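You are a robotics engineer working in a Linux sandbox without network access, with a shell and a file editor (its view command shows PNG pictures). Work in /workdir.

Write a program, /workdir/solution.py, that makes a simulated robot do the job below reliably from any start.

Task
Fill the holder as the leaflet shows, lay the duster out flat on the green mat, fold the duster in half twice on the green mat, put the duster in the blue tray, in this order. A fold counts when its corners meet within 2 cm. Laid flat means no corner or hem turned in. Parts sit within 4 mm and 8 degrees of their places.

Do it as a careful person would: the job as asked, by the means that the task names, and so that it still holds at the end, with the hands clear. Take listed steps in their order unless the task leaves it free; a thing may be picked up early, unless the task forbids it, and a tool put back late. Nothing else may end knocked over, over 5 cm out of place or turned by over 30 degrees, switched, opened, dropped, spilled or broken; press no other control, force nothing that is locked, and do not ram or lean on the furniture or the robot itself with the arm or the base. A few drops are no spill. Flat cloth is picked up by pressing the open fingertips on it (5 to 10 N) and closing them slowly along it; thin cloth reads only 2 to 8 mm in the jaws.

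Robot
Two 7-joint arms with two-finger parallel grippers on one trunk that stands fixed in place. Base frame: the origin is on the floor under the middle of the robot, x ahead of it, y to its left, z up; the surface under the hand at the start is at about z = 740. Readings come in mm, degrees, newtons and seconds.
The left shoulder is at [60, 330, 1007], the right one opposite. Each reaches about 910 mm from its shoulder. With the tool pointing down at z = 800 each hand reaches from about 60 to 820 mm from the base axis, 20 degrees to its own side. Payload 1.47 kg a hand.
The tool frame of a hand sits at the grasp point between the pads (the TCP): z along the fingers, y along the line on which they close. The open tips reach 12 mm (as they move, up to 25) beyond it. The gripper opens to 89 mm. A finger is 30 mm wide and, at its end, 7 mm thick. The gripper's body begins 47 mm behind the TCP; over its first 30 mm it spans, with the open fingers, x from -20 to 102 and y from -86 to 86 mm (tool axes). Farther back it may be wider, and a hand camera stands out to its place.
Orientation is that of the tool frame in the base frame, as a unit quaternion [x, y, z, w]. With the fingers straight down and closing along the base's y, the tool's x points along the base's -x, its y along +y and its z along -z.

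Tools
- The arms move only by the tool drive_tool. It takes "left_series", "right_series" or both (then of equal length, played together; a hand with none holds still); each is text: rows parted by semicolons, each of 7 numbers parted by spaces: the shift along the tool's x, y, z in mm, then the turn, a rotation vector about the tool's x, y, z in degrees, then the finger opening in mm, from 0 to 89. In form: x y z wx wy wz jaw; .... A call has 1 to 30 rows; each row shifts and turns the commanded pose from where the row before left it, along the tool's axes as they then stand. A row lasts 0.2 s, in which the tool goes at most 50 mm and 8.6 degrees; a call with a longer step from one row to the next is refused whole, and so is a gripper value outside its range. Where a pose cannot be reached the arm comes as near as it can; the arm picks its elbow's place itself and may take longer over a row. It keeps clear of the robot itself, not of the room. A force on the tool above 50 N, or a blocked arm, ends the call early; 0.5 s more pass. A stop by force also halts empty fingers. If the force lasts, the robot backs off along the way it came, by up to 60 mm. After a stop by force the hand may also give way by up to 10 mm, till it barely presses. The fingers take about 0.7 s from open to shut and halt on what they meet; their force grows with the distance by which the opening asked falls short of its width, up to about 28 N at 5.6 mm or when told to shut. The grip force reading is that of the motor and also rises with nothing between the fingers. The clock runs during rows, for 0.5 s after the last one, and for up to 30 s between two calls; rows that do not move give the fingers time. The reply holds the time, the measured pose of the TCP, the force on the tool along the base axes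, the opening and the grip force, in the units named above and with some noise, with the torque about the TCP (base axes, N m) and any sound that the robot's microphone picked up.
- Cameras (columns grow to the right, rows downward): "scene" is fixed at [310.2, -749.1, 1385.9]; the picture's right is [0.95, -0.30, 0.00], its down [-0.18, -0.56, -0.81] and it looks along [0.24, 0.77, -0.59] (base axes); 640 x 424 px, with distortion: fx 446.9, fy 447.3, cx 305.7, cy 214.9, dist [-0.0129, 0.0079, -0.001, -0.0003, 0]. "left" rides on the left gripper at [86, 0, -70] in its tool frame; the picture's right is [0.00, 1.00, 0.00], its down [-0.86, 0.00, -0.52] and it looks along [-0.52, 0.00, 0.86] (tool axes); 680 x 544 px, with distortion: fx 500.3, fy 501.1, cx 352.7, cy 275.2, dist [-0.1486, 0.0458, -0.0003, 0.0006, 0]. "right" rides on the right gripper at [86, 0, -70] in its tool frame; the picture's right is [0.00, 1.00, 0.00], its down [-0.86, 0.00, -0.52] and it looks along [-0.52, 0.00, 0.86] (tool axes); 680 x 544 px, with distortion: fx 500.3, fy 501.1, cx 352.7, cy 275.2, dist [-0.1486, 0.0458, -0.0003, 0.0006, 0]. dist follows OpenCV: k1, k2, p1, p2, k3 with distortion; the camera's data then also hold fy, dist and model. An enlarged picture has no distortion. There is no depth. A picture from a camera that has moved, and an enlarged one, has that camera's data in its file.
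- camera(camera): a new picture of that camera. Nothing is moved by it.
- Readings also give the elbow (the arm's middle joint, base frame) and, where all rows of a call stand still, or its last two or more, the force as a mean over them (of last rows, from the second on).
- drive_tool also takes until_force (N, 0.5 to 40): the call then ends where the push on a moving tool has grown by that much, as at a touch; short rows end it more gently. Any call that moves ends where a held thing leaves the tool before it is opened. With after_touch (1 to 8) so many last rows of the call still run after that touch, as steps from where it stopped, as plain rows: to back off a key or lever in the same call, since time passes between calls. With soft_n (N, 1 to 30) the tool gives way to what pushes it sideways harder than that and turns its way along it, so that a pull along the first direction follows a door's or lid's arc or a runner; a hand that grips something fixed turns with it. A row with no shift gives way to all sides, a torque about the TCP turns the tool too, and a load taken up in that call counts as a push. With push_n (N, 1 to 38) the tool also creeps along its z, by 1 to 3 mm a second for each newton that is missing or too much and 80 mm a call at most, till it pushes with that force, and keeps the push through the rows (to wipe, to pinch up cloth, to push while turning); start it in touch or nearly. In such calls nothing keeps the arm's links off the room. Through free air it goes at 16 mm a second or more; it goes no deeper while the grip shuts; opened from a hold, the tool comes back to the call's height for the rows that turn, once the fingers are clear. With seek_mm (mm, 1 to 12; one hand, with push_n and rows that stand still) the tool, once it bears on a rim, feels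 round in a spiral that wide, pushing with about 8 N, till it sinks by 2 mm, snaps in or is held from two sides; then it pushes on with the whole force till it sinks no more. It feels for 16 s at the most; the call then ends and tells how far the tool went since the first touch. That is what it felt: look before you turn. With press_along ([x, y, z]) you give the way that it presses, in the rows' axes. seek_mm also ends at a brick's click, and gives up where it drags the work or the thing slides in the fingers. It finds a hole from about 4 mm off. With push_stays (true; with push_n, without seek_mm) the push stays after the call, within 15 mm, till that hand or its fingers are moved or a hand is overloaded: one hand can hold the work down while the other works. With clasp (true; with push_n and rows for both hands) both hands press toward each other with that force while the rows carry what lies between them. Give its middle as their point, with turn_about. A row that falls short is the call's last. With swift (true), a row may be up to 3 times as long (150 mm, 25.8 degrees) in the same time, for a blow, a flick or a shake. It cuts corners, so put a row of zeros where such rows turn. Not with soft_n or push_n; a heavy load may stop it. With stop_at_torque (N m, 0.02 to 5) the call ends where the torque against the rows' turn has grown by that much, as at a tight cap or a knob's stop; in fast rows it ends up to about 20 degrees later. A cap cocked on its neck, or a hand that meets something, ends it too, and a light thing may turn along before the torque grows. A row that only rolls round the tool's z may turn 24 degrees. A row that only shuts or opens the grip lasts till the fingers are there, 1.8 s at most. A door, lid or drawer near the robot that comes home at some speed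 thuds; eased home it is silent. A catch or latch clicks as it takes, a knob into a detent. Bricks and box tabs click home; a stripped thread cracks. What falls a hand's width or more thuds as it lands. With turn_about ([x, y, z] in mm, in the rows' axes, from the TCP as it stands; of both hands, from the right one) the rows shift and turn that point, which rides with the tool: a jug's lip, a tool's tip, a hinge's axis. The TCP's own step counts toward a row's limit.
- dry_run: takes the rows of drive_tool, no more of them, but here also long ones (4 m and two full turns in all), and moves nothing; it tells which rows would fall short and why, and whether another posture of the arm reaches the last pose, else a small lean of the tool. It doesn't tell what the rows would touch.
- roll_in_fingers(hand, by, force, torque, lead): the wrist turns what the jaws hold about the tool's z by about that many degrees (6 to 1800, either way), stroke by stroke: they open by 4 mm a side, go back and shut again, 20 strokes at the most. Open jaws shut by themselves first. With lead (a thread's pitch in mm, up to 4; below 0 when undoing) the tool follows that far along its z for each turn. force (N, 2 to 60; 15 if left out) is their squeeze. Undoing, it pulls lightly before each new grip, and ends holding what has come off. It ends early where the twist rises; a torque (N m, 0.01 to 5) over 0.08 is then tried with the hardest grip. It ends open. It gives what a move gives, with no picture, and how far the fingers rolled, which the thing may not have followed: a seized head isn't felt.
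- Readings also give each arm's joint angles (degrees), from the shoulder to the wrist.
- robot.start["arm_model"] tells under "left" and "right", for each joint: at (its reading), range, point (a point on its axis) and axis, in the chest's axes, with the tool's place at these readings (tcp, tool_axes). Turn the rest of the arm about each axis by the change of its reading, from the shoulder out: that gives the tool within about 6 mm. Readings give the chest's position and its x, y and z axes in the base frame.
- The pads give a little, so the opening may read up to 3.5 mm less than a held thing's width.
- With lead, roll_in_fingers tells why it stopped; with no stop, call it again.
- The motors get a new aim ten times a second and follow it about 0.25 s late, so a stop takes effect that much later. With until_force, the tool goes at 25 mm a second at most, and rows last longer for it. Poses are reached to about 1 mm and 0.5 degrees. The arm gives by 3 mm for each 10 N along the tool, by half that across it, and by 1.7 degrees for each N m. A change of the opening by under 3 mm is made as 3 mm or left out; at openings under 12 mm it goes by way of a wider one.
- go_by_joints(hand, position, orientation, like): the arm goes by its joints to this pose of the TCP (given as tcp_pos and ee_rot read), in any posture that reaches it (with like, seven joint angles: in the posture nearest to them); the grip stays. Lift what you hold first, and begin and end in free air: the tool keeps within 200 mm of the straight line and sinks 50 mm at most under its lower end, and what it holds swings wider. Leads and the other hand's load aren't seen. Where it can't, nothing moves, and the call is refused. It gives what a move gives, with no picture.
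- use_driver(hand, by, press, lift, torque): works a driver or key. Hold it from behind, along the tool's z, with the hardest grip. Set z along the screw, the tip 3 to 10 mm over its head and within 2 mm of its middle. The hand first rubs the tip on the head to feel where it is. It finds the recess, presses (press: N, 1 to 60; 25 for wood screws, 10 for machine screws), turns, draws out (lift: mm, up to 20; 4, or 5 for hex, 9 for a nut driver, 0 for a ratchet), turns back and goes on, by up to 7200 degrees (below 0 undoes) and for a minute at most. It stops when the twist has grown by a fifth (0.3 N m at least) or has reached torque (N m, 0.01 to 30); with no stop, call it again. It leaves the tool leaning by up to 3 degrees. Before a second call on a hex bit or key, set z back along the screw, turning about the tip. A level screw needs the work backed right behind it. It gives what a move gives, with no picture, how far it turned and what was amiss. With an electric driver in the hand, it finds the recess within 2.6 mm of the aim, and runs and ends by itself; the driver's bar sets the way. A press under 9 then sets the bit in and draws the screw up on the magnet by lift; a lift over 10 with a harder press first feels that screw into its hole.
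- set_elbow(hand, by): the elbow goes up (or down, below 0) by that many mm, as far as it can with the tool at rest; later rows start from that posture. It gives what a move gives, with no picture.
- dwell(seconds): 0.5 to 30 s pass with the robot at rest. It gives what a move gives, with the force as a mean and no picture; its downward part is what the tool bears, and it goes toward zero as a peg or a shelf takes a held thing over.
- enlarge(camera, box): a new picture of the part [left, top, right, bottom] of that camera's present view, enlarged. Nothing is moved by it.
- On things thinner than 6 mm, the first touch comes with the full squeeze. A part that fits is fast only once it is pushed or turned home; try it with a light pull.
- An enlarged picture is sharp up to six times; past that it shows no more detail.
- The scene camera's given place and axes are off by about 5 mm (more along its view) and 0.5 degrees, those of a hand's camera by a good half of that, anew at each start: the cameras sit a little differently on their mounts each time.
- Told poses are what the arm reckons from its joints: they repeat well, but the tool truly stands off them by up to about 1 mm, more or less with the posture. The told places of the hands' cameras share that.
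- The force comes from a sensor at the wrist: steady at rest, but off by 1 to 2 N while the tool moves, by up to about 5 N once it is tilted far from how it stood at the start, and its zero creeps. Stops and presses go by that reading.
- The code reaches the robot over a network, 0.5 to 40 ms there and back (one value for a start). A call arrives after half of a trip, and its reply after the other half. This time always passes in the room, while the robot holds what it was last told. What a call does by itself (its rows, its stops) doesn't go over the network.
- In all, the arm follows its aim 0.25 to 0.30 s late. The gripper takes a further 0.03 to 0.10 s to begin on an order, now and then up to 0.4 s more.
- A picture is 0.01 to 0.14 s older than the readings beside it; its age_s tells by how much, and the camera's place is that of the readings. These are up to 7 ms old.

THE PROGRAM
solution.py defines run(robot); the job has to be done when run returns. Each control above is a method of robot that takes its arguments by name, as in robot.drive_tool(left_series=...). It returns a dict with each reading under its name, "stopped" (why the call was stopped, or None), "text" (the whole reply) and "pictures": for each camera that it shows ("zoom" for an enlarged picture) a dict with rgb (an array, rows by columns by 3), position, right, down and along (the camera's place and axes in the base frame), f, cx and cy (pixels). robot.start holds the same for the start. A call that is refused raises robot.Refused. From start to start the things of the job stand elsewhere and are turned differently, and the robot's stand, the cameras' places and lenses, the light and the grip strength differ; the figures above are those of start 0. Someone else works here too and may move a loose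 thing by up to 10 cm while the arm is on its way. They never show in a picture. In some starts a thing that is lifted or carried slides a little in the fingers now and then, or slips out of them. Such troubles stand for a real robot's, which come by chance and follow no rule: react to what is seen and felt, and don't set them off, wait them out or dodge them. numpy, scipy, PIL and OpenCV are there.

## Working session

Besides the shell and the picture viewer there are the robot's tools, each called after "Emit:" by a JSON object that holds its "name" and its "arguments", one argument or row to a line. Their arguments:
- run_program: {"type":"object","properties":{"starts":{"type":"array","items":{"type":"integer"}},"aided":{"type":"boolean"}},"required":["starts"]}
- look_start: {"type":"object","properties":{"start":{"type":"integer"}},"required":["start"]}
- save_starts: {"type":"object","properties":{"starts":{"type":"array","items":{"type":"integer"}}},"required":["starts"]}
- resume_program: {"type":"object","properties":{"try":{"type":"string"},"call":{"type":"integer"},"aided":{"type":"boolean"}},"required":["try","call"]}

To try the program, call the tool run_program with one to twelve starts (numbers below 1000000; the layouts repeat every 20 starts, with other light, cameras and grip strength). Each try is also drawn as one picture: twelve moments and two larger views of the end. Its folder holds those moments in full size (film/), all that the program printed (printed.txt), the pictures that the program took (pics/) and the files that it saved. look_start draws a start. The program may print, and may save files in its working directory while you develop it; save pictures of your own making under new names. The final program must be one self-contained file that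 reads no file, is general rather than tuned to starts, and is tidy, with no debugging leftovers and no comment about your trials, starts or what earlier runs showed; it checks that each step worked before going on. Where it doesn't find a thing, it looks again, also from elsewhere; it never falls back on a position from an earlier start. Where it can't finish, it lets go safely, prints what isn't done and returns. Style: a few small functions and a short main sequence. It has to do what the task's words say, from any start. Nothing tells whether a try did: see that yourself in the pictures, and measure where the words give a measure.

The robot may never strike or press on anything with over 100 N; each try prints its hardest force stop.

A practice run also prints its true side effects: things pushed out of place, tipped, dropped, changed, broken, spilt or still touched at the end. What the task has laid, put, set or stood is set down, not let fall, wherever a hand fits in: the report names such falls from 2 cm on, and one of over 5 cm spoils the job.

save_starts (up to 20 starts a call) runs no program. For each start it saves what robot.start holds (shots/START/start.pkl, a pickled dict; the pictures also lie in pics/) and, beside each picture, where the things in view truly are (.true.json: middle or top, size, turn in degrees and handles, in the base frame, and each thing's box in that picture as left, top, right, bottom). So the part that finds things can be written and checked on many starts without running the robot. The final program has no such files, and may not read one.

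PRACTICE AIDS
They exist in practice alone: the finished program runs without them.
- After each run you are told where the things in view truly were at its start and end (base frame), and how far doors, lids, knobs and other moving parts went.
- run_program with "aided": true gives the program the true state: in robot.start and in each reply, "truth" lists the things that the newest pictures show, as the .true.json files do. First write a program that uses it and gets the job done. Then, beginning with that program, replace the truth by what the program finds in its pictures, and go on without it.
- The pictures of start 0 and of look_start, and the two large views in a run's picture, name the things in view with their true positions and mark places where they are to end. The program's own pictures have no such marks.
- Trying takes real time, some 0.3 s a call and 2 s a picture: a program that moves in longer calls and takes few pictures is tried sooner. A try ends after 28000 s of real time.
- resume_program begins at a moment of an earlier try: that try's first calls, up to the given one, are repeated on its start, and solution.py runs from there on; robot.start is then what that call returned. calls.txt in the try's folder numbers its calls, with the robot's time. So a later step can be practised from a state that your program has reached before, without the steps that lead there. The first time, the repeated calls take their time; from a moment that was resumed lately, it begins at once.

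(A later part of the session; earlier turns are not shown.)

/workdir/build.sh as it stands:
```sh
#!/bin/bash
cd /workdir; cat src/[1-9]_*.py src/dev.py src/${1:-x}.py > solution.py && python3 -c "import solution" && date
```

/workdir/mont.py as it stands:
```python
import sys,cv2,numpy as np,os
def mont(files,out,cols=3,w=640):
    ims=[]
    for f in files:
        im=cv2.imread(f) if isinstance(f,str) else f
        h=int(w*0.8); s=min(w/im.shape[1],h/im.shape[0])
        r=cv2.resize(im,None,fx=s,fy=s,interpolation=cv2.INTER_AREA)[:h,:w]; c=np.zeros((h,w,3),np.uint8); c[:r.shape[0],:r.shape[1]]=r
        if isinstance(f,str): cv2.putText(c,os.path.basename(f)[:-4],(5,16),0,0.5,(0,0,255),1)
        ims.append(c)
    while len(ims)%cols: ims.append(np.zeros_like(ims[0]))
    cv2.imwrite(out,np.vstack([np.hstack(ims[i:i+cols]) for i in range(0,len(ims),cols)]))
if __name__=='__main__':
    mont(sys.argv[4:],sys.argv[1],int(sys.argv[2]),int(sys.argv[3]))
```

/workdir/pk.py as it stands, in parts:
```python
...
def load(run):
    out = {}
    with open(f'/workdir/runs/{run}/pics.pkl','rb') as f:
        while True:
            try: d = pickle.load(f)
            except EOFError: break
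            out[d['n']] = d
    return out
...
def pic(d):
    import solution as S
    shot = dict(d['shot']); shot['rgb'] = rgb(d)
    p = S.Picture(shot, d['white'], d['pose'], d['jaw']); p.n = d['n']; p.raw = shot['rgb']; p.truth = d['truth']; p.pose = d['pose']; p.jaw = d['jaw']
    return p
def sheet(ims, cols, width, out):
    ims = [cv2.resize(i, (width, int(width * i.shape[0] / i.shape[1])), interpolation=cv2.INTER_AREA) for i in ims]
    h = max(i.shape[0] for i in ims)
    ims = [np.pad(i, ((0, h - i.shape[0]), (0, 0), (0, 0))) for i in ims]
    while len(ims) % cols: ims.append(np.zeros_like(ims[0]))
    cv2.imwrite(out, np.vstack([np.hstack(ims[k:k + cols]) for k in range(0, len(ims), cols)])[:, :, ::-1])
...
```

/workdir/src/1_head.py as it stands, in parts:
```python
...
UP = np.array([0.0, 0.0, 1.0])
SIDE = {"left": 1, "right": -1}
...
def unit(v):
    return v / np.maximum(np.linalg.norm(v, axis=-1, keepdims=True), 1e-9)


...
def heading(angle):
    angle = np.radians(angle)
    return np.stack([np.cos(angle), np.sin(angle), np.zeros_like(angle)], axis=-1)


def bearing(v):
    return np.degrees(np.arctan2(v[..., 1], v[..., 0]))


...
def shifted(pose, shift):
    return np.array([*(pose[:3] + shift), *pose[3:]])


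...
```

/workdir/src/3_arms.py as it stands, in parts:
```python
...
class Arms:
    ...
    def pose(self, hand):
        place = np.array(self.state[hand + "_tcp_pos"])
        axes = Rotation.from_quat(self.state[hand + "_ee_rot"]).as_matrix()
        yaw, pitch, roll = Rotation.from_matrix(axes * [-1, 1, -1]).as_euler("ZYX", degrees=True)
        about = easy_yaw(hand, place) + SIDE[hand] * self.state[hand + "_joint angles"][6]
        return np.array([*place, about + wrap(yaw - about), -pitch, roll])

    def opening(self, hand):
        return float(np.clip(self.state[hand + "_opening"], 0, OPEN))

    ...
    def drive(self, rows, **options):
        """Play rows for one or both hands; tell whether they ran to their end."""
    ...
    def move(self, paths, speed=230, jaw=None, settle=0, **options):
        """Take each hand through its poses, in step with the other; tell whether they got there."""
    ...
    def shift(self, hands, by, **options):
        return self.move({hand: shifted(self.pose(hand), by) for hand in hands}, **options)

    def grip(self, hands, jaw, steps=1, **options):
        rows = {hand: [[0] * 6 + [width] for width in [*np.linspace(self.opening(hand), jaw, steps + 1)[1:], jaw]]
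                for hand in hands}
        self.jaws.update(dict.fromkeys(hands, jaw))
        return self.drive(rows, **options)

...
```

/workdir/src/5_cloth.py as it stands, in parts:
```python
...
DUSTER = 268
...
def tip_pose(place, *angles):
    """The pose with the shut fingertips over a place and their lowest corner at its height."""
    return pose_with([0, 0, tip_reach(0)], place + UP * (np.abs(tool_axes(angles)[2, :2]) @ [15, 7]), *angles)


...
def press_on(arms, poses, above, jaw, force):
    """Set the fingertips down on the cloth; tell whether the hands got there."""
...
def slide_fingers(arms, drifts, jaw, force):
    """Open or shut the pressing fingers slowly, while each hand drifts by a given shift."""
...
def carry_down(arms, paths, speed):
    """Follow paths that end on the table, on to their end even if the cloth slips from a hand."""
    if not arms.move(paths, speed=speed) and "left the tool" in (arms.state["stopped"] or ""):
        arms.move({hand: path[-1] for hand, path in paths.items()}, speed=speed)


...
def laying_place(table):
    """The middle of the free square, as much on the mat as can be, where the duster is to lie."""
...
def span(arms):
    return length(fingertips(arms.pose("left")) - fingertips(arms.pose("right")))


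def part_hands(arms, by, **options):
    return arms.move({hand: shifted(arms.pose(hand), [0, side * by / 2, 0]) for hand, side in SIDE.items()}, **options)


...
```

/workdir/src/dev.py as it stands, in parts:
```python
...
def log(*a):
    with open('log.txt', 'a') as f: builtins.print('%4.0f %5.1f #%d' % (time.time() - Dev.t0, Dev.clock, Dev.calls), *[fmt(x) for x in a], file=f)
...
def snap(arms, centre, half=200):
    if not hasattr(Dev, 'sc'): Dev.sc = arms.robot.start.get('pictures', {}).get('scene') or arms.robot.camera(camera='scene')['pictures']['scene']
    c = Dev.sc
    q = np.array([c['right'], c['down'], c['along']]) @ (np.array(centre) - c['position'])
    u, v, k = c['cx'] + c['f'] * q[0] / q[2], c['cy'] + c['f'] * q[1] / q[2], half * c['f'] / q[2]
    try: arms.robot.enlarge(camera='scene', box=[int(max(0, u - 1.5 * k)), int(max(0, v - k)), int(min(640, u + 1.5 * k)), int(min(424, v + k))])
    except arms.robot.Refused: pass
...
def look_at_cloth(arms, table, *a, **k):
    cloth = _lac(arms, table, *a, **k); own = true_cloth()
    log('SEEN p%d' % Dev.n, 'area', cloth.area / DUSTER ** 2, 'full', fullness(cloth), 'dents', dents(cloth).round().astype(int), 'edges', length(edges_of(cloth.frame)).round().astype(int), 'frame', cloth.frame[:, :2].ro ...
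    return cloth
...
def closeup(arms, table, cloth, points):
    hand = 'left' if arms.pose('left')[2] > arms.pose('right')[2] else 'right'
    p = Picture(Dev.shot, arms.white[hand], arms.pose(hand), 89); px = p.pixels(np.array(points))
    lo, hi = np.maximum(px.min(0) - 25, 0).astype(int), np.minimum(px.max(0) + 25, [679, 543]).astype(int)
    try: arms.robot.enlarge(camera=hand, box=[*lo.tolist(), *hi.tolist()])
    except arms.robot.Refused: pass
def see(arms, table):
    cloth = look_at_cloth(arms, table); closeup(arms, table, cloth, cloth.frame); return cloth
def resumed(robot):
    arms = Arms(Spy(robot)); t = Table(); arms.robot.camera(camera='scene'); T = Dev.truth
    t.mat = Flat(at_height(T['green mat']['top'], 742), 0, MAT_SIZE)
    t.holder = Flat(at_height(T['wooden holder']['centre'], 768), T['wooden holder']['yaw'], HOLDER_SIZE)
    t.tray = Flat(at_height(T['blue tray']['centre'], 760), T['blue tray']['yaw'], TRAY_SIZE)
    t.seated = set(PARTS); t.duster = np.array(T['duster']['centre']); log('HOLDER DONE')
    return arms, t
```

View /workdir/v/a.jpg

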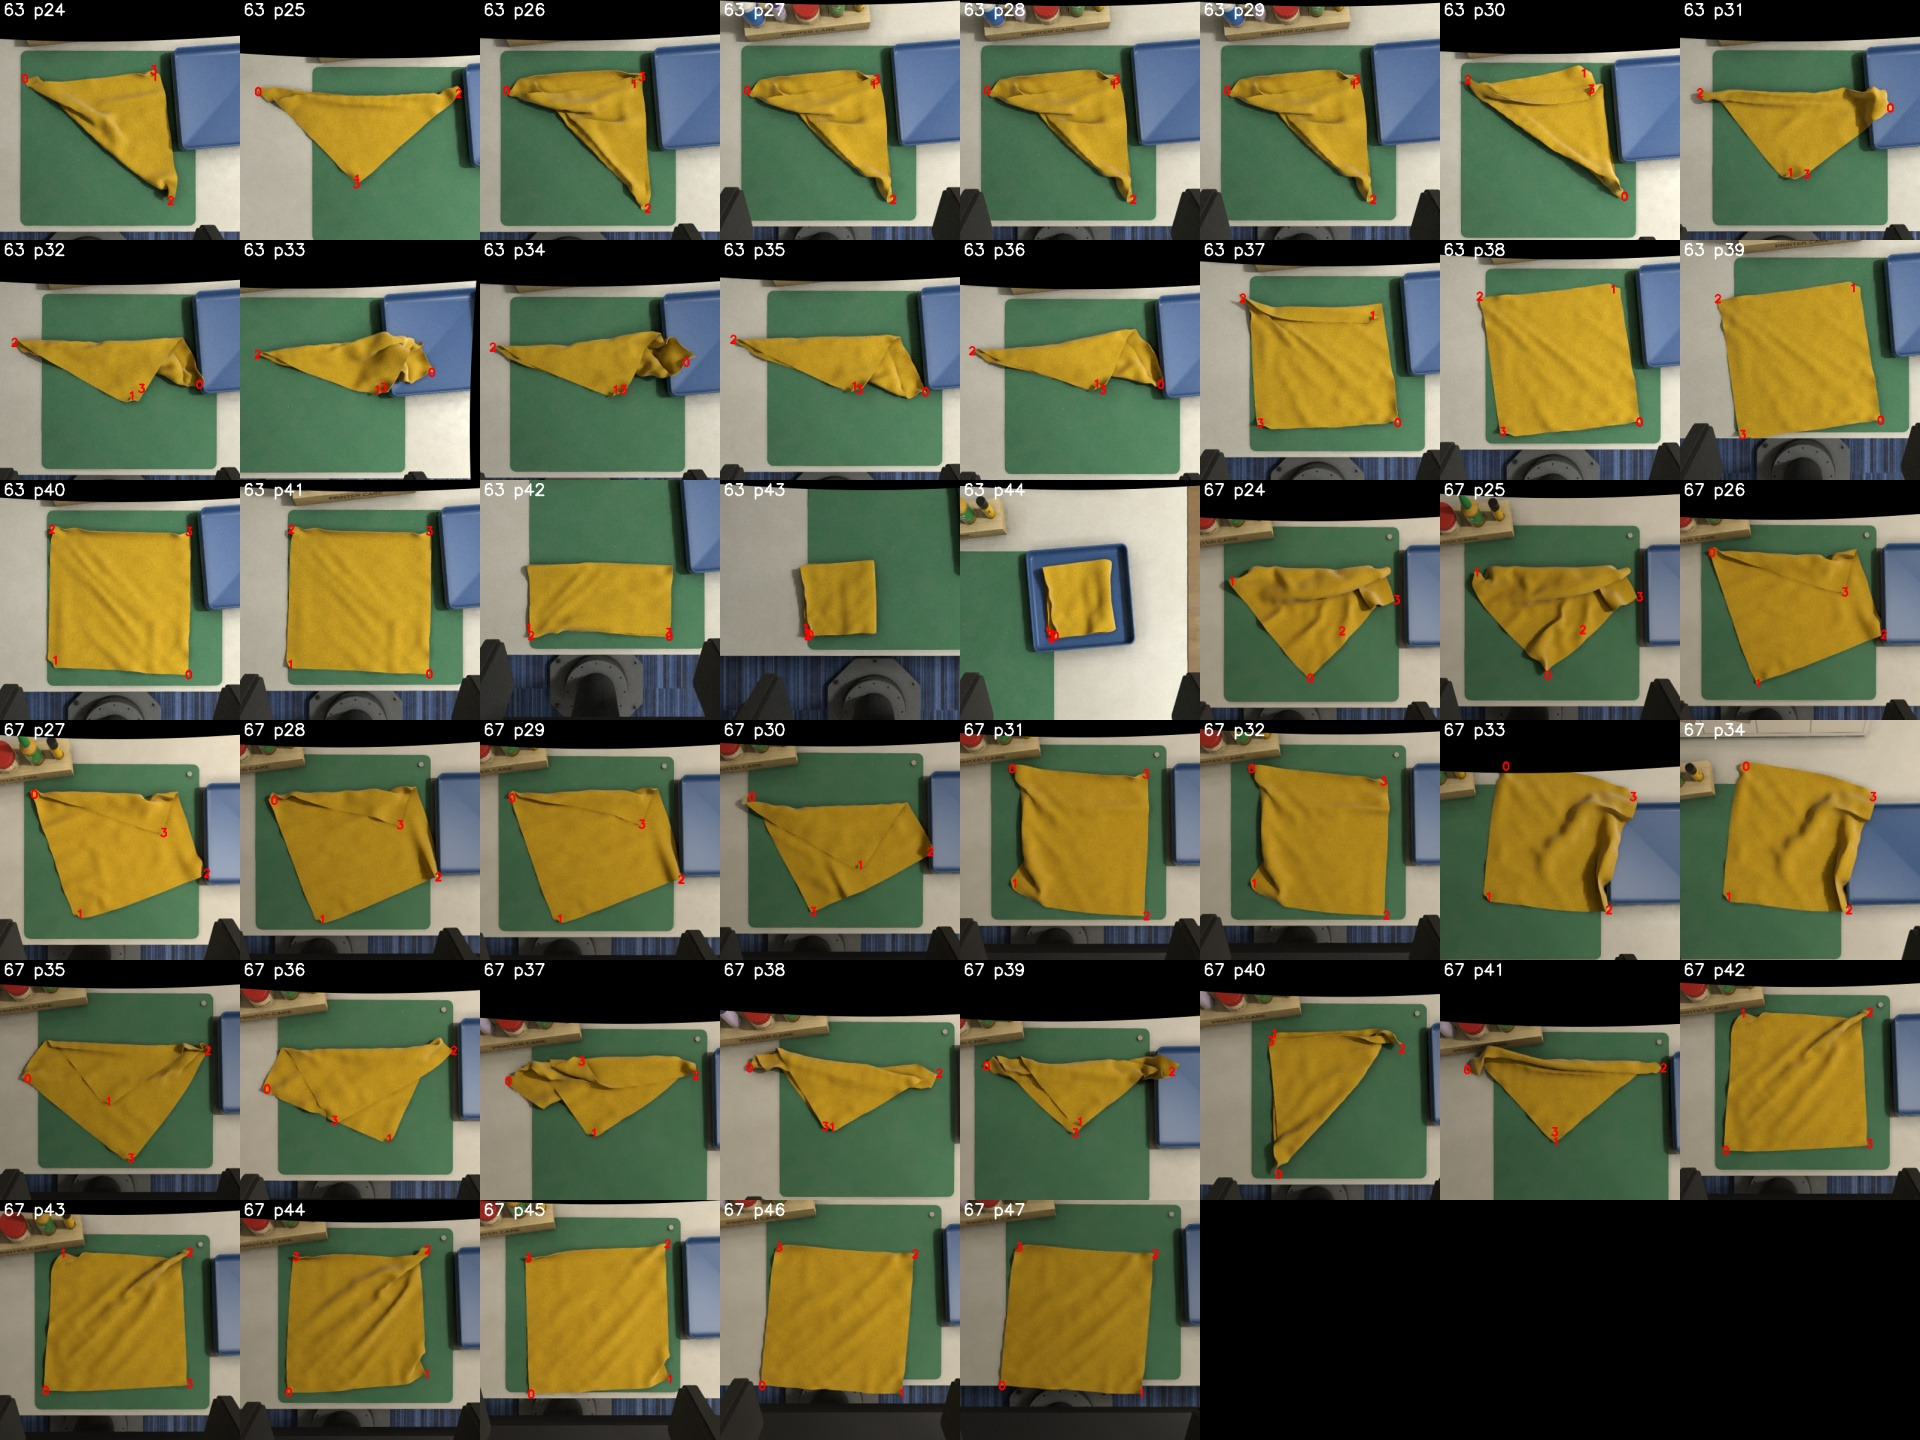

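```bash
cd /workdir && cat pk.py | head -40; cat > heaps.py <<'E'
import pk, ov, cv2, glob, numpy as np
ims={}
for r in sorted(glob.glob('/workdir/runs/*')):
    run=r.split('/')[-1]; s=int(run.split('start')[1])%20
    if run[:3] in ('009','010','011','012','014'): continue
    try: D=pk.load(run)
    except Exception as e: continue
    best=None
    first=None
    for d in D.values():
        if 'duster' not in d['truth']: continue
        c=np.array(d['truth']['duster']['centre'])
        if first is None: first=c
        if np.linalg.norm(c-first)>3: break
        eye=np.array(d['shot']['position']); k=np.linalg.norm(eye[:2]-c[:2]+[50,0])
        if eye[2]>1150 and (best is None or k<best[0]): best=(k,d)
    if best and (s not in ims or best[0]<ims[s][0]):
        im=ov.top(pk.pic(best[1]),150); cv2.putText(im,f"{s} {first[:2].astype(int)}",(5,25),0,0.9,(0,0,255),2); ims[s]=(best[0],im)
pk.sheet([ims[s][1] for s in sorted(ims)],7,260,'/workdir/v/a.jpg')
E
python3 heaps.py
```

```text
import pickle, cv2, numpy as np, sys
def load(run):
    out = {}
    with open(f'/workdir/runs/{run}/pics.pkl','rb') as f:
        while True:
            try: d = pickle.load(f)
            except EOFError: break
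            out[d['n']] = d
    return out
def rgb(d): return cv2.imdecode(d['shot']['rgb'], 1)[:, :, ::-1].copy()
def pic(d):
    import solution as S
    shot = dict(d['shot']); shot['rgb'] = rgb(d)
    p = S.Picture(shot, d['white'], d['pose'], d['jaw']); p.n = d['n']; p.raw = shot['rgb']; p.truth = d['truth']; p.pose = d['pose']; p.jaw = d['jaw']
    return p
def sheet(ims, cols, width, out):
    ims = [cv2.resize(i, (width, int(width * i.shape[0] / i.shape[1])), interpolation=cv2.INTER_AREA) for i in ims]
    h = max(i.shape[0] for i in ims)
    ims = [np.pad(i, ((0, h - i.shape[0]), (0, 0), (0, 0))) for i in ims]
    while len(ims) % cols: ims.append(np.zeros_like(ims[0]))
    cv2.imwrite(out, np.vstack([np.hstack(ims[k:k + cols]) for k in range(0, len(ims), cols)])[:, :, ::-1])
if __name__ == '__main__':
    cols, width = int(sys.argv[1]), int(sys.argv[2]); ims = []
    for a in sys.argv[3:]:
        if 'start' in a: D = load(a); tag = a; continue
        lo, _, hi = a.partition('-')
        for n in range(int(lo), int(hi or lo) + 1):
            if n not in D: continue
            im = rgb(D[n]); cv2.putText(im, f'{tag[9:]} p{n}', (5, 30), 0, 1, (255, 0, 0), 2); ims.append(im)
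    sheet(ims, cols, width, '/workdir/v/a.jpg')
```

View /workdir/v/a.jpg

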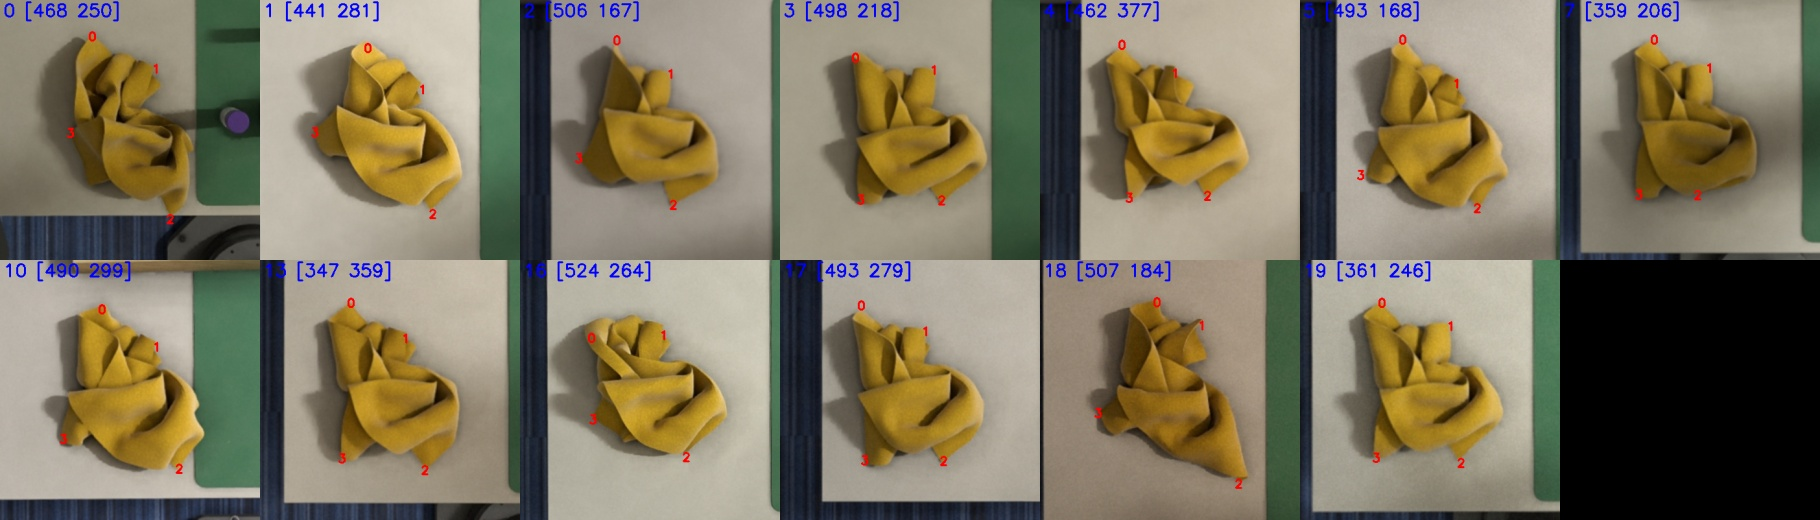

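```bash
cd /workdir && cat t9.py; python3 t9.py | tail -22
```

```text
import numpy as np, solution as S, t6, cv2, pk
S.log=lambda *a: None
def table(s):
    T = t6.layout(s); t = S.Table()
    t.mat = S.Flat(S.at_height(T['green mat']['centre'],742), 0, S.MAT_SIZE)
    t.holder = S.Flat(S.at_height(T['wooden holder']['centre'],768), T['wooden holder']['yaw'], S.HOLDER_SIZE)
    t.tray = S.Flat(S.at_height(T['blue tray']['centre'],760), T['blue tray']['yaw'], S.TRAY_SIZE)
    t.seated=set(S.PARTS); return t
if __name__=='__main__':
  ims=[]
  for s in range(20):
    t=table(s); p=S.laying_place(t); im=np.full((560,760,3),255,np.uint8)
    def px(q): q=np.array(q)-t.mat.centre; return np.stack([300-q[...,1],370-q[...,0]],-1).astype(np.int32)
    for f,c in ((t.mat,(60,160,90)),(t.tray,(90,120,230)),(S.Flat(p,0,(270,270)),(230,200,30)),(t.holder,(170,140,90))): cv2.fillConvexPoly(im,px(S.corners_of(f)),c)
    for part in S.PARTS: cv2.circle(im,tuple(px(t.hole(part)).tolist()),part.radius,(part.height*2,0,0),-1)
    cv2.putText(im,f'{s}: {t.mat.centre[0]:.0f},{t.mat.centre[1]:.0f}',(10,50),0,1.6,(0,0,0),3); cv2.rectangle(im,(0,0),(759,559),(0,0,0),2); ims.append(im)
  pk.sheet(ims,5,300,'v/a.jpg')
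```

View /workdir/v/a.jpg

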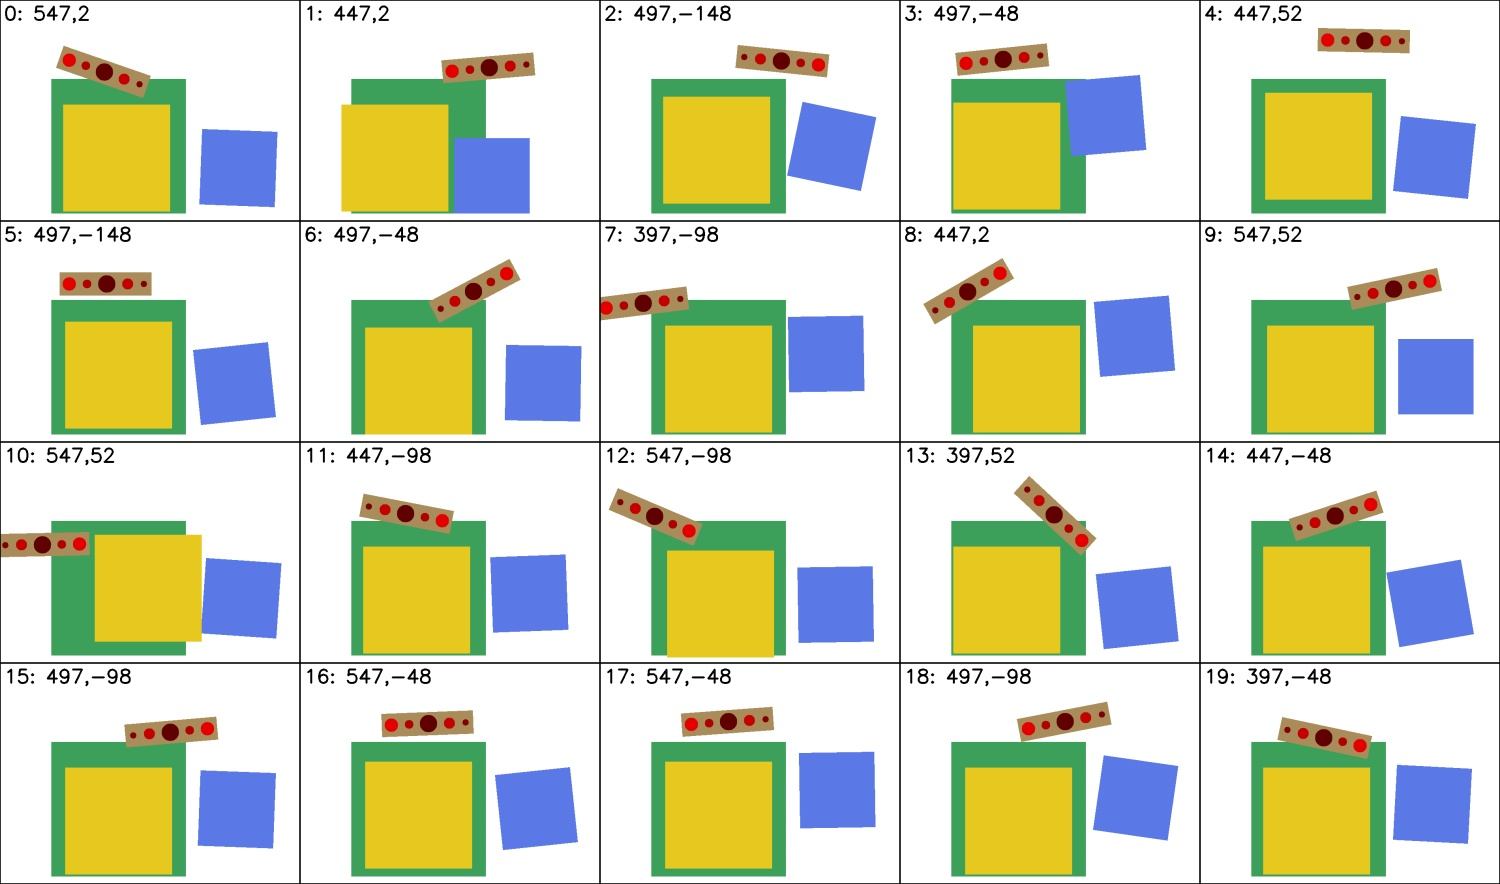

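```bash
cd /workdir && cat > src/y.py <<'E'
def corner_zoom(arms, table, cloth, ks=(1, 2)):
    for k in ks: closeup(arms, table, cloth, [cloth.frame[k], cloth.frame[k] + 0.35 * (cloth.centre - cloth.frame[k])])
def trial(arms, table, cloth, specs, jaw, opening, force):
    """specs: hand -> (in from held hem, in from side hem, turn, drift share)"""
    grasps, inwards, yaws = {}, {}, {}
    for (hand, side), k in zip(SIDE.items(), (1, 2)):
        a, b, turn, share = specs[hand]
        along = unit(cloth.frame[3 - k] - cloth.frame[k]); up = unit(np.cross(UP, along)) * side
        grasps[hand] = tip_pose(cloth.frame[k] + a * up + b * along, bearing(along) + side * turn, 0, 0)
        inwards[hand] = heading(bearing(up) + side * turn) * share
        yaws[hand] = side * (turn - 90)
    press_on(arms, grasps, 25, jaw, 7)
    slide_fingers(arms, {h: inwards[h] * 0.47 * jaw for h in SIDE}, 0, 7)
    arms.move({h: shifted(arms.pose(h), 15 * UP + 9 * heading(0)) for h in SIDE}, speed=60)
    log('HELD', [arms.opening(h) for h in SIDE])
    place = laying_place(table)
    def abreast(x, z, w): return {h: tip_pose(place + [x, s * w / 2, z], yaws[h], 0, 0) for h, s in SIDE.items()}
    arms.move(abreast(DUSTER / 2, DUSTER + 10, span(arms) - 4), speed=130, settle=2)
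    part_hands(arms, 30, speed=9, until_force=2); part_hands(arms, -4)
    w = span(arms); P = [abreast(DUSTER / 2 + 30, DUSTER - 10, w), abreast(-DUSTER / 2 + 70, 25, w), abreast(-DUSTER / 2 + 30, 1, w)]
    carry_down(arms, {h: [p[h] for p in P] for h in SIDE}, 110)
    log('HELD', [arms.opening(h) for h in SIDE], int(w))
    arms.drive({h: [[0] * 7] * 5 for h in SIDE}, push_n=force)
    slide_fingers(arms, {h: -heading(s * specs[h][2]) * opening / 2 * specs[h][3] for h, s in SIDE.items()}, opening, force)
    arms.shift(SIDE, 50 * UP, speed=100)
def run(robot):
    try:
        arms, table = resumed(robot)
        cloth = see(arms, table); corner_zoom(arms, table, cloth)
        trial(arms, table, cloth, dict(left=(22, 16, 0, 1), right=(18, 18, 45, 0)), 30, 36, 4)
        cloth = see(arms, table); corner_zoom(arms, table, cloth)
    except Exception:
        import traceback; log(traceback.format_exc())
    log('DONE')
E
./build.sh y
```

```text
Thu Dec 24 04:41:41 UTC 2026
```

Emit:
{"name": "resume_program", "arguments": {
  "try": "008_start58",
  "call": 143,
  "aided": true
}}

```text
start 58: the program ran to its end; ended at 263 s after 2 calls; force stops 0; side effects: none; picture: runs/015_start58/film.png
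truly, at the start (base frame, mm): wooden holder middle [718.0, -214.0, 753.0], turned -79.0 degrees; spray bottle middle [570.0, -135.0, 799.0], turned -26.0 degrees; glue stick middle [432.0, 47.0, 786.0], turned -43.0 degrees; grease pot middle [448.0, -167.0, 766.0], turned 41.0 degrees; oil bottle middle [640.0, 37.0, 791.0], turned 105.0 degrees; nozzle tube middle [596.0, -204.0, 774.0], turned 29.0 degrees; duster middle [507.0, 184.0, 754.0], its own corners [[608.0, 199.0, 743.0], [581.0, 147.0, 764.0], [398.0, 104.0, 741.0], [480.0, 267.0, 741.0]], 25% lying open; green mat top [497.0, -98.0, 742.0], turned -90.0 degrees; blue tray top [525.0, -395.0, 744.0], turned -98.0 degrees; blue tray middle [525.0, -395.0, 751.0], turned -98.0 degrees
truly, at the end (base frame, mm): wooden holder middle [718.0, -214.0, 753.0], turned -79.0 degrees; spray bottle middle [701.0, -125.0, 806.0], turned -26.0 degrees; glue stick middle [710.0, -167.0, 793.0], turned -3.0 degrees; grease pot middle [719.0, -217.0, 773.0], turned 80.0 degrees; oil bottle middle [727.0, -269.0, 798.0], turned 14.0 degrees; nozzle tube middle [737.0, -311.0, 781.0], turned 109.0 degrees; duster middle [481.0, -97.0, 744.0], its own corners [[618.0, 40.0, 755.0], [349.0, 38.0, 743.0], [341.0, -232.0, 743.0], [613.0, -227.0, 744.0]], 97% lying open; green mat top [497.0, -98.0, 742.0], turned -90.0 degrees; blue tray top [525.0, -395.0, 744.0], turned -98.0 degrees
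```

```bash
cd /workdir && cat > z.sh <<'E'
#!/bin/bash
cd /workdir; d=$(ls -d runs/* | tail -1)
python3 sm.py $(basename $d)
python3 mont.py v/a.jpg ${2:-5} ${3:-300} $(ls $d/pics/*zoom.png | tail -${1:-10}); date
E
./z.sh 6 6 260
```

```text
== 015_start58 holder 2 263.4 #2 pokes 0 seats 0 ups 0 stops 0 notes 0; end 2 263.4 #2
  File "solution.py", line 1517, in run
    arms, table = resumed(robot)
                  ~~~~~~~^^^^^^^
  File "solution.py", line 1487, in resumed
    t.tray = Flat(at_height(T['blue tray']['centre'], 760), T['blue tray']['yaw'], TRAY_SIZE)
                            ~~~~~~~~~~~~~~^^^^^^^^^^
KeyError: 'centre'
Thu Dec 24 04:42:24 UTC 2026ls: cannot access 'runs/015_start58/pics/*zoom.png': No such file or directory
Traceback (most recent call last):
  File "/workdir/mont.py", line 13, in <module>
    mont(sys.argv[4:],sys.argv[1],int(sys.argv[2]),int(sys.argv[3]))
    ~~~~^^^^^^^^^^^^^^^^^^^^^^^^^^^^^^^^^^^^^^^^^^^^^^^^^^^^^^^^^^^^
  File "/workdir/mont.py", line 11, in mont
    cv2.imwrite(out,np.vstack([np.hstack(ims[i:i+cols]) for i in range(0,len(ims),cols)]))
                    ~~~~~~~~~^^^^^^^^^^^^^^^^^^^^^^^^^^^^^^^^^^^^^^^^^^^^^^^^^^^^^^^^^^^^
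ValueError: need at least one array to concatenate
```

View /workdir/v/a.jpg

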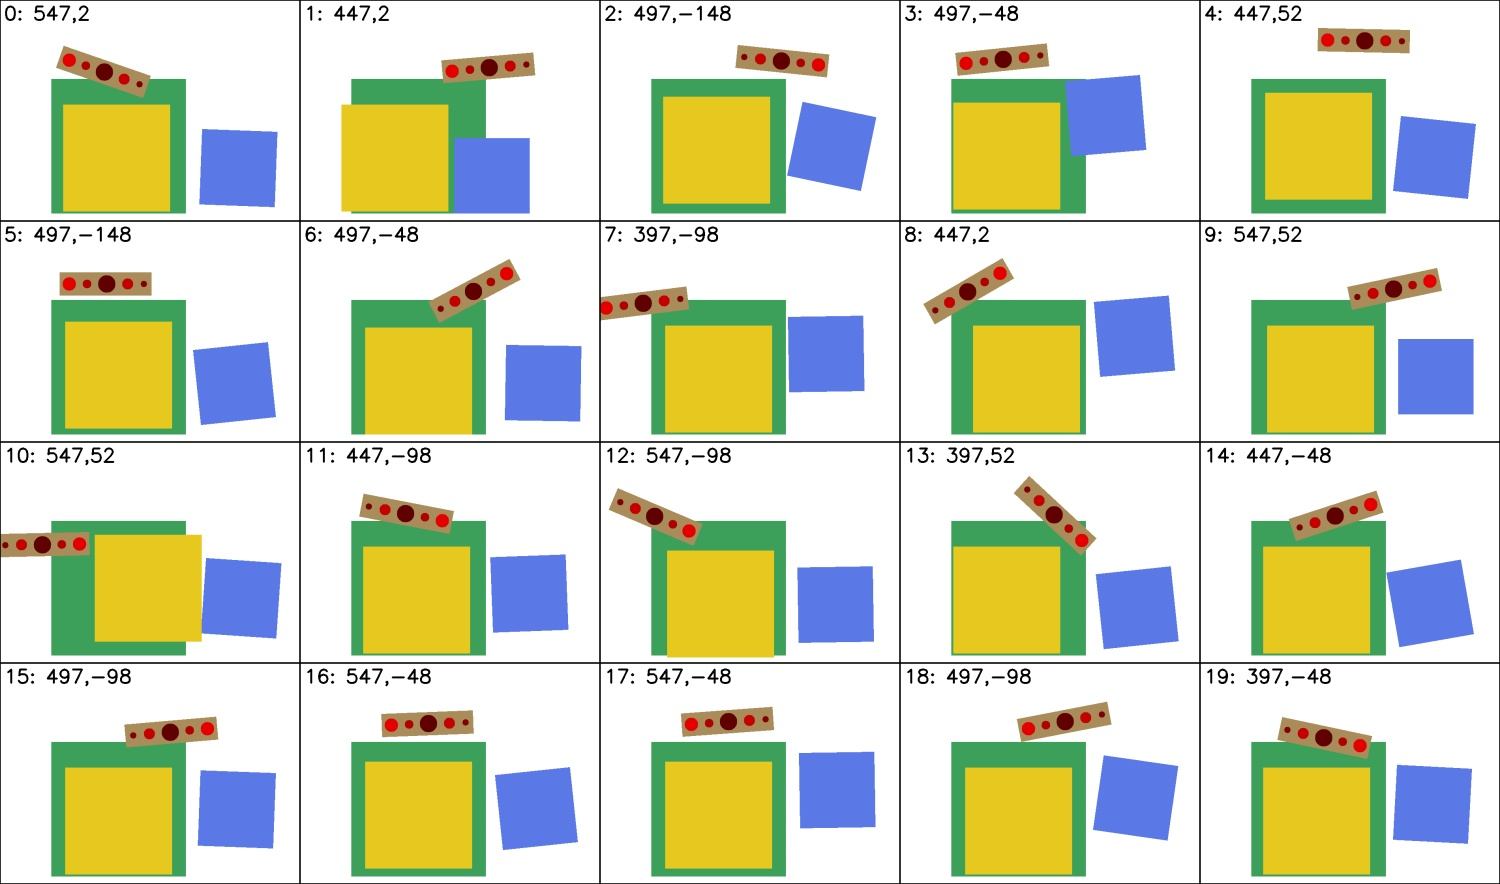

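```bash
cd /workdir && sed -i "s/T\['blue tray'\]\['centre'\]/T['blue tray'].get('centre') or T['blue tray']['top']/" src/dev.py && sed -i 's#^cd /workdir; d=#cd /workdir; rm -f v/a.jpg; d=#' z.sh && ./build.sh y
```

```text
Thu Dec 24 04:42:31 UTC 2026
```

Emit:
{"name": "resume_program", "arguments": {
  "try": "008_start58",
  "call": 143,
  "aided": true
}}

```text
start 58: the program ran to its end; ended at 299 s after 24 calls; force stops 0; side effects: none; picture: runs/016_start58/film.png
truly, at the start (base frame, mm): wooden holder middle [718.0, -214.0, 753.0], turned -79.0 degrees; spray bottle middle [570.0, -135.0, 799.0], turned -26.0 degrees; glue stick middle [432.0, 47.0, 786.0], turned -43.0 degrees; grease pot middle [448.0, -167.0, 766.0], turned 41.0 degrees; oil bottle middle [640.0, 37.0, 791.0], turned 105.0 degrees; nozzle tube middle [596.0, -204.0, 774.0], turned 29.0 degrees; duster middle [507.0, 184.0, 754.0], its own corners [[608.0, 199.0, 743.0], [581.0, 147.0, 764.0], [398.0, 104.0, 741.0], [480.0, 267.0, 741.0]], 25% lying open; green mat top [497.0, -98.0, 742.0], turned -90.0 degrees; blue tray top [525.0, -395.0, 744.0], turned -98.0 degrees; blue tray middle [525.0, -395.0, 751.0], turned -98.0 degrees
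truly, at the end (base frame, mm): wooden holder middle [718.0, -214.0, 753.0], turned -79.0 degrees; spray bottle middle [701.0, -125.0, 806.0], turned -26.0 degrees; glue stick middle [710.0, -167.0, 793.0], turned -3.0 degrees; grease pot middle [719.0, -217.0, 773.0], turned 80.0 degrees; oil bottle middle [727.0, -269.0, 798.0], turned 14.0 degrees; nozzle tube middle [737.0, -311.0, 781.0], turned 109.0 degrees; duster middle [469.0, -85.0, 744.0], its own corners [[587.0, 68.0, 754.0], [334.0, 23.0, 743.0], [349.0, -234.0, 749.0], [617.0, -202.0, 744.0]], 97% lying open; green mat top [497.0, -98.0, 742.0], turned -90.0 degrees; blue tray top [525.0, -395.0, 744.0], turned -98.0 degrees
```

```bash
cd /workdir && ./z.sh 6 6 260
```

```text
== 016_start58 holder 2 263.4 #2 pokes 0 seats 0 ups 0 stops 0 notes 0; end 86 298.4 #24
#4 p1 a.03/.97 f.97 d[3,2,4,5] e[278,272,274,275] own-frame[[-9,0,12],[0,0,0],[3,2,0],[1,8,1]] 
(2.4 2.4)(2.4 2.4) 241#21 p2 a.04/.97 f.96 d[2,14,3,5] e[277,277,272,280] own-frame[[-8,-1,11],[14,-15,0],[1,4,6],[-1,8,1]]
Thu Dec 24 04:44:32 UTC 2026
```

View /workdir/v/a.jpg

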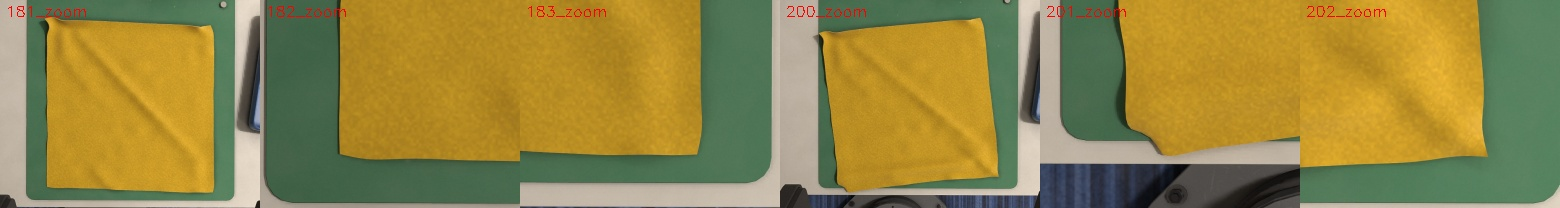

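```bash
cd /workdir && cat > src/y.py <<'E'
def corner_zoom(arms, table, cloth, ks=(1, 2)):
    for k in ks: closeup(arms, table, cloth, [cloth.frame[k], cloth.frame[k] + 0.35 * (cloth.centre - cloth.frame[k])])
def trial(arms, table, cloth, ks, way, depth, jaw, opening, force, drop=1):
    grasps, yaws = {}, {}
    for (hand, side), k in zip(SIDE.items(), ks):
        inward = unit(cloth.frame[k - 2] - cloth.frame[k])
        grasps[hand] = tip_pose(cloth.frame[k] + depth[hand] * inward, bearing(inward), 0, 0)
        yaws[hand] = -side * (90 + 45 * way)
    press_on(arms, grasps, 25, jaw, 7)
    slide_fingers(arms, {h: 0 * UP for h in SIDE}, 0, 7)
    arms.shift(SIDE, 15 * UP, speed=60)
    log('HELD', [arms.opening(h) for h in SIDE])
    place = laying_place(table)
    def abreast(x, z, w): return {h: tip_pose(place + [x * way, s * w / 2, z], yaws[h], 0, 0) for h, s in SIDE.items()}
    arms.move(abreast(-DUSTER / 2, DUSTER + 10, span(arms) - 4), speed=130, settle=2)
    part_hands(arms, 40, speed=9, until_force=2); part_hands(arms, -4); snap(arms, place + [-way * 134, 0, 150], 170)
    w = span(arms); P = [abreast(-DUSTER / 2 - 30, DUSTER - 10, w), abreast(DUSTER / 2 - 60, 25 + drop, w), abreast(DUSTER / 2 - 20, drop, w)]
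    carry_down(arms, {h: [p[h] for p in P] for h in SIDE}, 110)
    log('HELD', [arms.opening(h) for h in SIDE], int(w))
    if force:
        arms.drive({h: [[0] * 7] * 5 for h in SIDE}, push_n=force)
        slide_fingers(arms, {h: 0 * UP for h, s in SIDE.items()}, opening, force)
    else: arms.grip(SIDE, opening, steps=3)
    arms.shift(SIDE, 50 * UP, speed=100)
def run(robot):
    try:
        arms, table = resumed(robot)
        cloth = look_at_cloth(arms, table)
        trial(arms, table, cloth, (1, 2), -1, dict(left=22, right=16), 30, 30, 0)
        cloth = see(arms, table); corner_zoom(arms, table, cloth)
        trial(arms, table, cloth, (1, 2), 1, dict(left=20, right=20), 30, 40, 0, 10)
        cloth = see(arms, table); corner_zoom(arms, table, cloth, (0, 3))
        trial(arms, table, cloth, (1, 2), -1, dict(left=20, right=20), 30, 40, 4)
        cloth = see(arms, table); corner_zoom(arms, table, cloth)
    except Exception:
        import traceback; log(traceback.format_exc())
    log('DONE')
E
./build.sh y
```

```text
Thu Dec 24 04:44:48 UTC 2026
```

Emit:
{"name": "resume_program", "arguments": {
  "try": "008_start58",
  "call": 143,
  "aided": true
}}

```text
start 58: the program ran to its end; ended at 392 s after 58 calls; force stops 1, the hardest at 67 N; side effects: none; picture: runs/017_start58/film.png
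truly, at the start (base frame, mm): wooden holder middle [718.0, -214.0, 753.0], turned -79.0 degrees; spray bottle middle [570.0, -135.0, 799.0], turned -26.0 degrees; glue stick middle [432.0, 47.0, 786.0], turned -43.0 degrees; grease pot middle [448.0, -167.0, 766.0], turned 41.0 degrees; oil bottle middle [640.0, 37.0, 791.0], turned 105.0 degrees; nozzle tube middle [596.0, -204.0, 774.0], turned 29.0 degrees; duster middle [507.0, 184.0, 754.0], its own corners [[608.0, 199.0, 743.0], [581.0, 147.0, 764.0], [398.0, 104.0, 741.0], [480.0, 267.0, 741.0]], 25% lying open; green mat top [497.0, -98.0, 742.0], turned -90.0 degrees; blue tray top [525.0, -395.0, 744.0], turned -98.0 degrees; blue tray middle [525.0, -395.0, 751.0], turned -98.0 degrees
truly, at the end (base frame, mm): wooden holder middle [718.0, -214.0, 753.0], turned -79.0 degrees; spray bottle middle [701.0, -125.0, 806.0], turned -26.0 degrees; glue stick middle [710.0, -167.0, 793.0], turned -3.0 degrees; grease pot middle [719.0, -217.0, 773.0], turned 80.0 degrees; oil bottle middle [727.0, -269.0, 798.0], turned 14.0 degrees; nozzle tube middle [737.0, -311.0, 781.0], turned 109.0 degrees; duster middle [395.0, -199.0, 751.0], its own corners [[392.0, -105.0, 768.0], [312.0, -288.0, 740.0], [564.0, -190.0, 755.0], [383.0, -216.0, 743.0]], 37% lying open; green mat top [497.0, -98.0, 742.0], turned -90.0 degrees; blue tray top [525.0, -395.0, 744.0], turned -98.0 degrees
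```

```bash
cd /workdir && ./z.sh 12 4 330
```

```text
== 017_start58 holder 3 263.4 #2 pokes 0 seats 0 ups 0 stops 0 notes 0; end 250 391.5 #58
#4 p1 a.03/.97 f.97 d[3,2,4,5] e[278,272,274,275] own-frame[[-9,0,12],[0,0,0],[3,2,0],[1,8,1]] 
(0.0 2.4)(0.0 2.4) 280#19 p2 a.45/.43 (0.0 2.8)(0.0 2.8) 224#36 p3 a.38/.36 !NOTE left : the arm would meet the other arm; short by 12.0 mm and 0.0 degrees) (0.0 0.0)!STOP stopped in row 18 (right hand): the force on the tool passed its limit at 67 N (the readings ar !NOTE stopsN !NOTE stopsN !NOTE stopsN !NOTE stopsN !NOTE stopsN !NOTE stopsN (0.0 0.0) 157!NOTE stopsN !NOTE stopsN !NOTE stopsN !NOTE stopsN !NOTE stopsN #55 p4 a.38/.37
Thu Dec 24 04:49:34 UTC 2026
```

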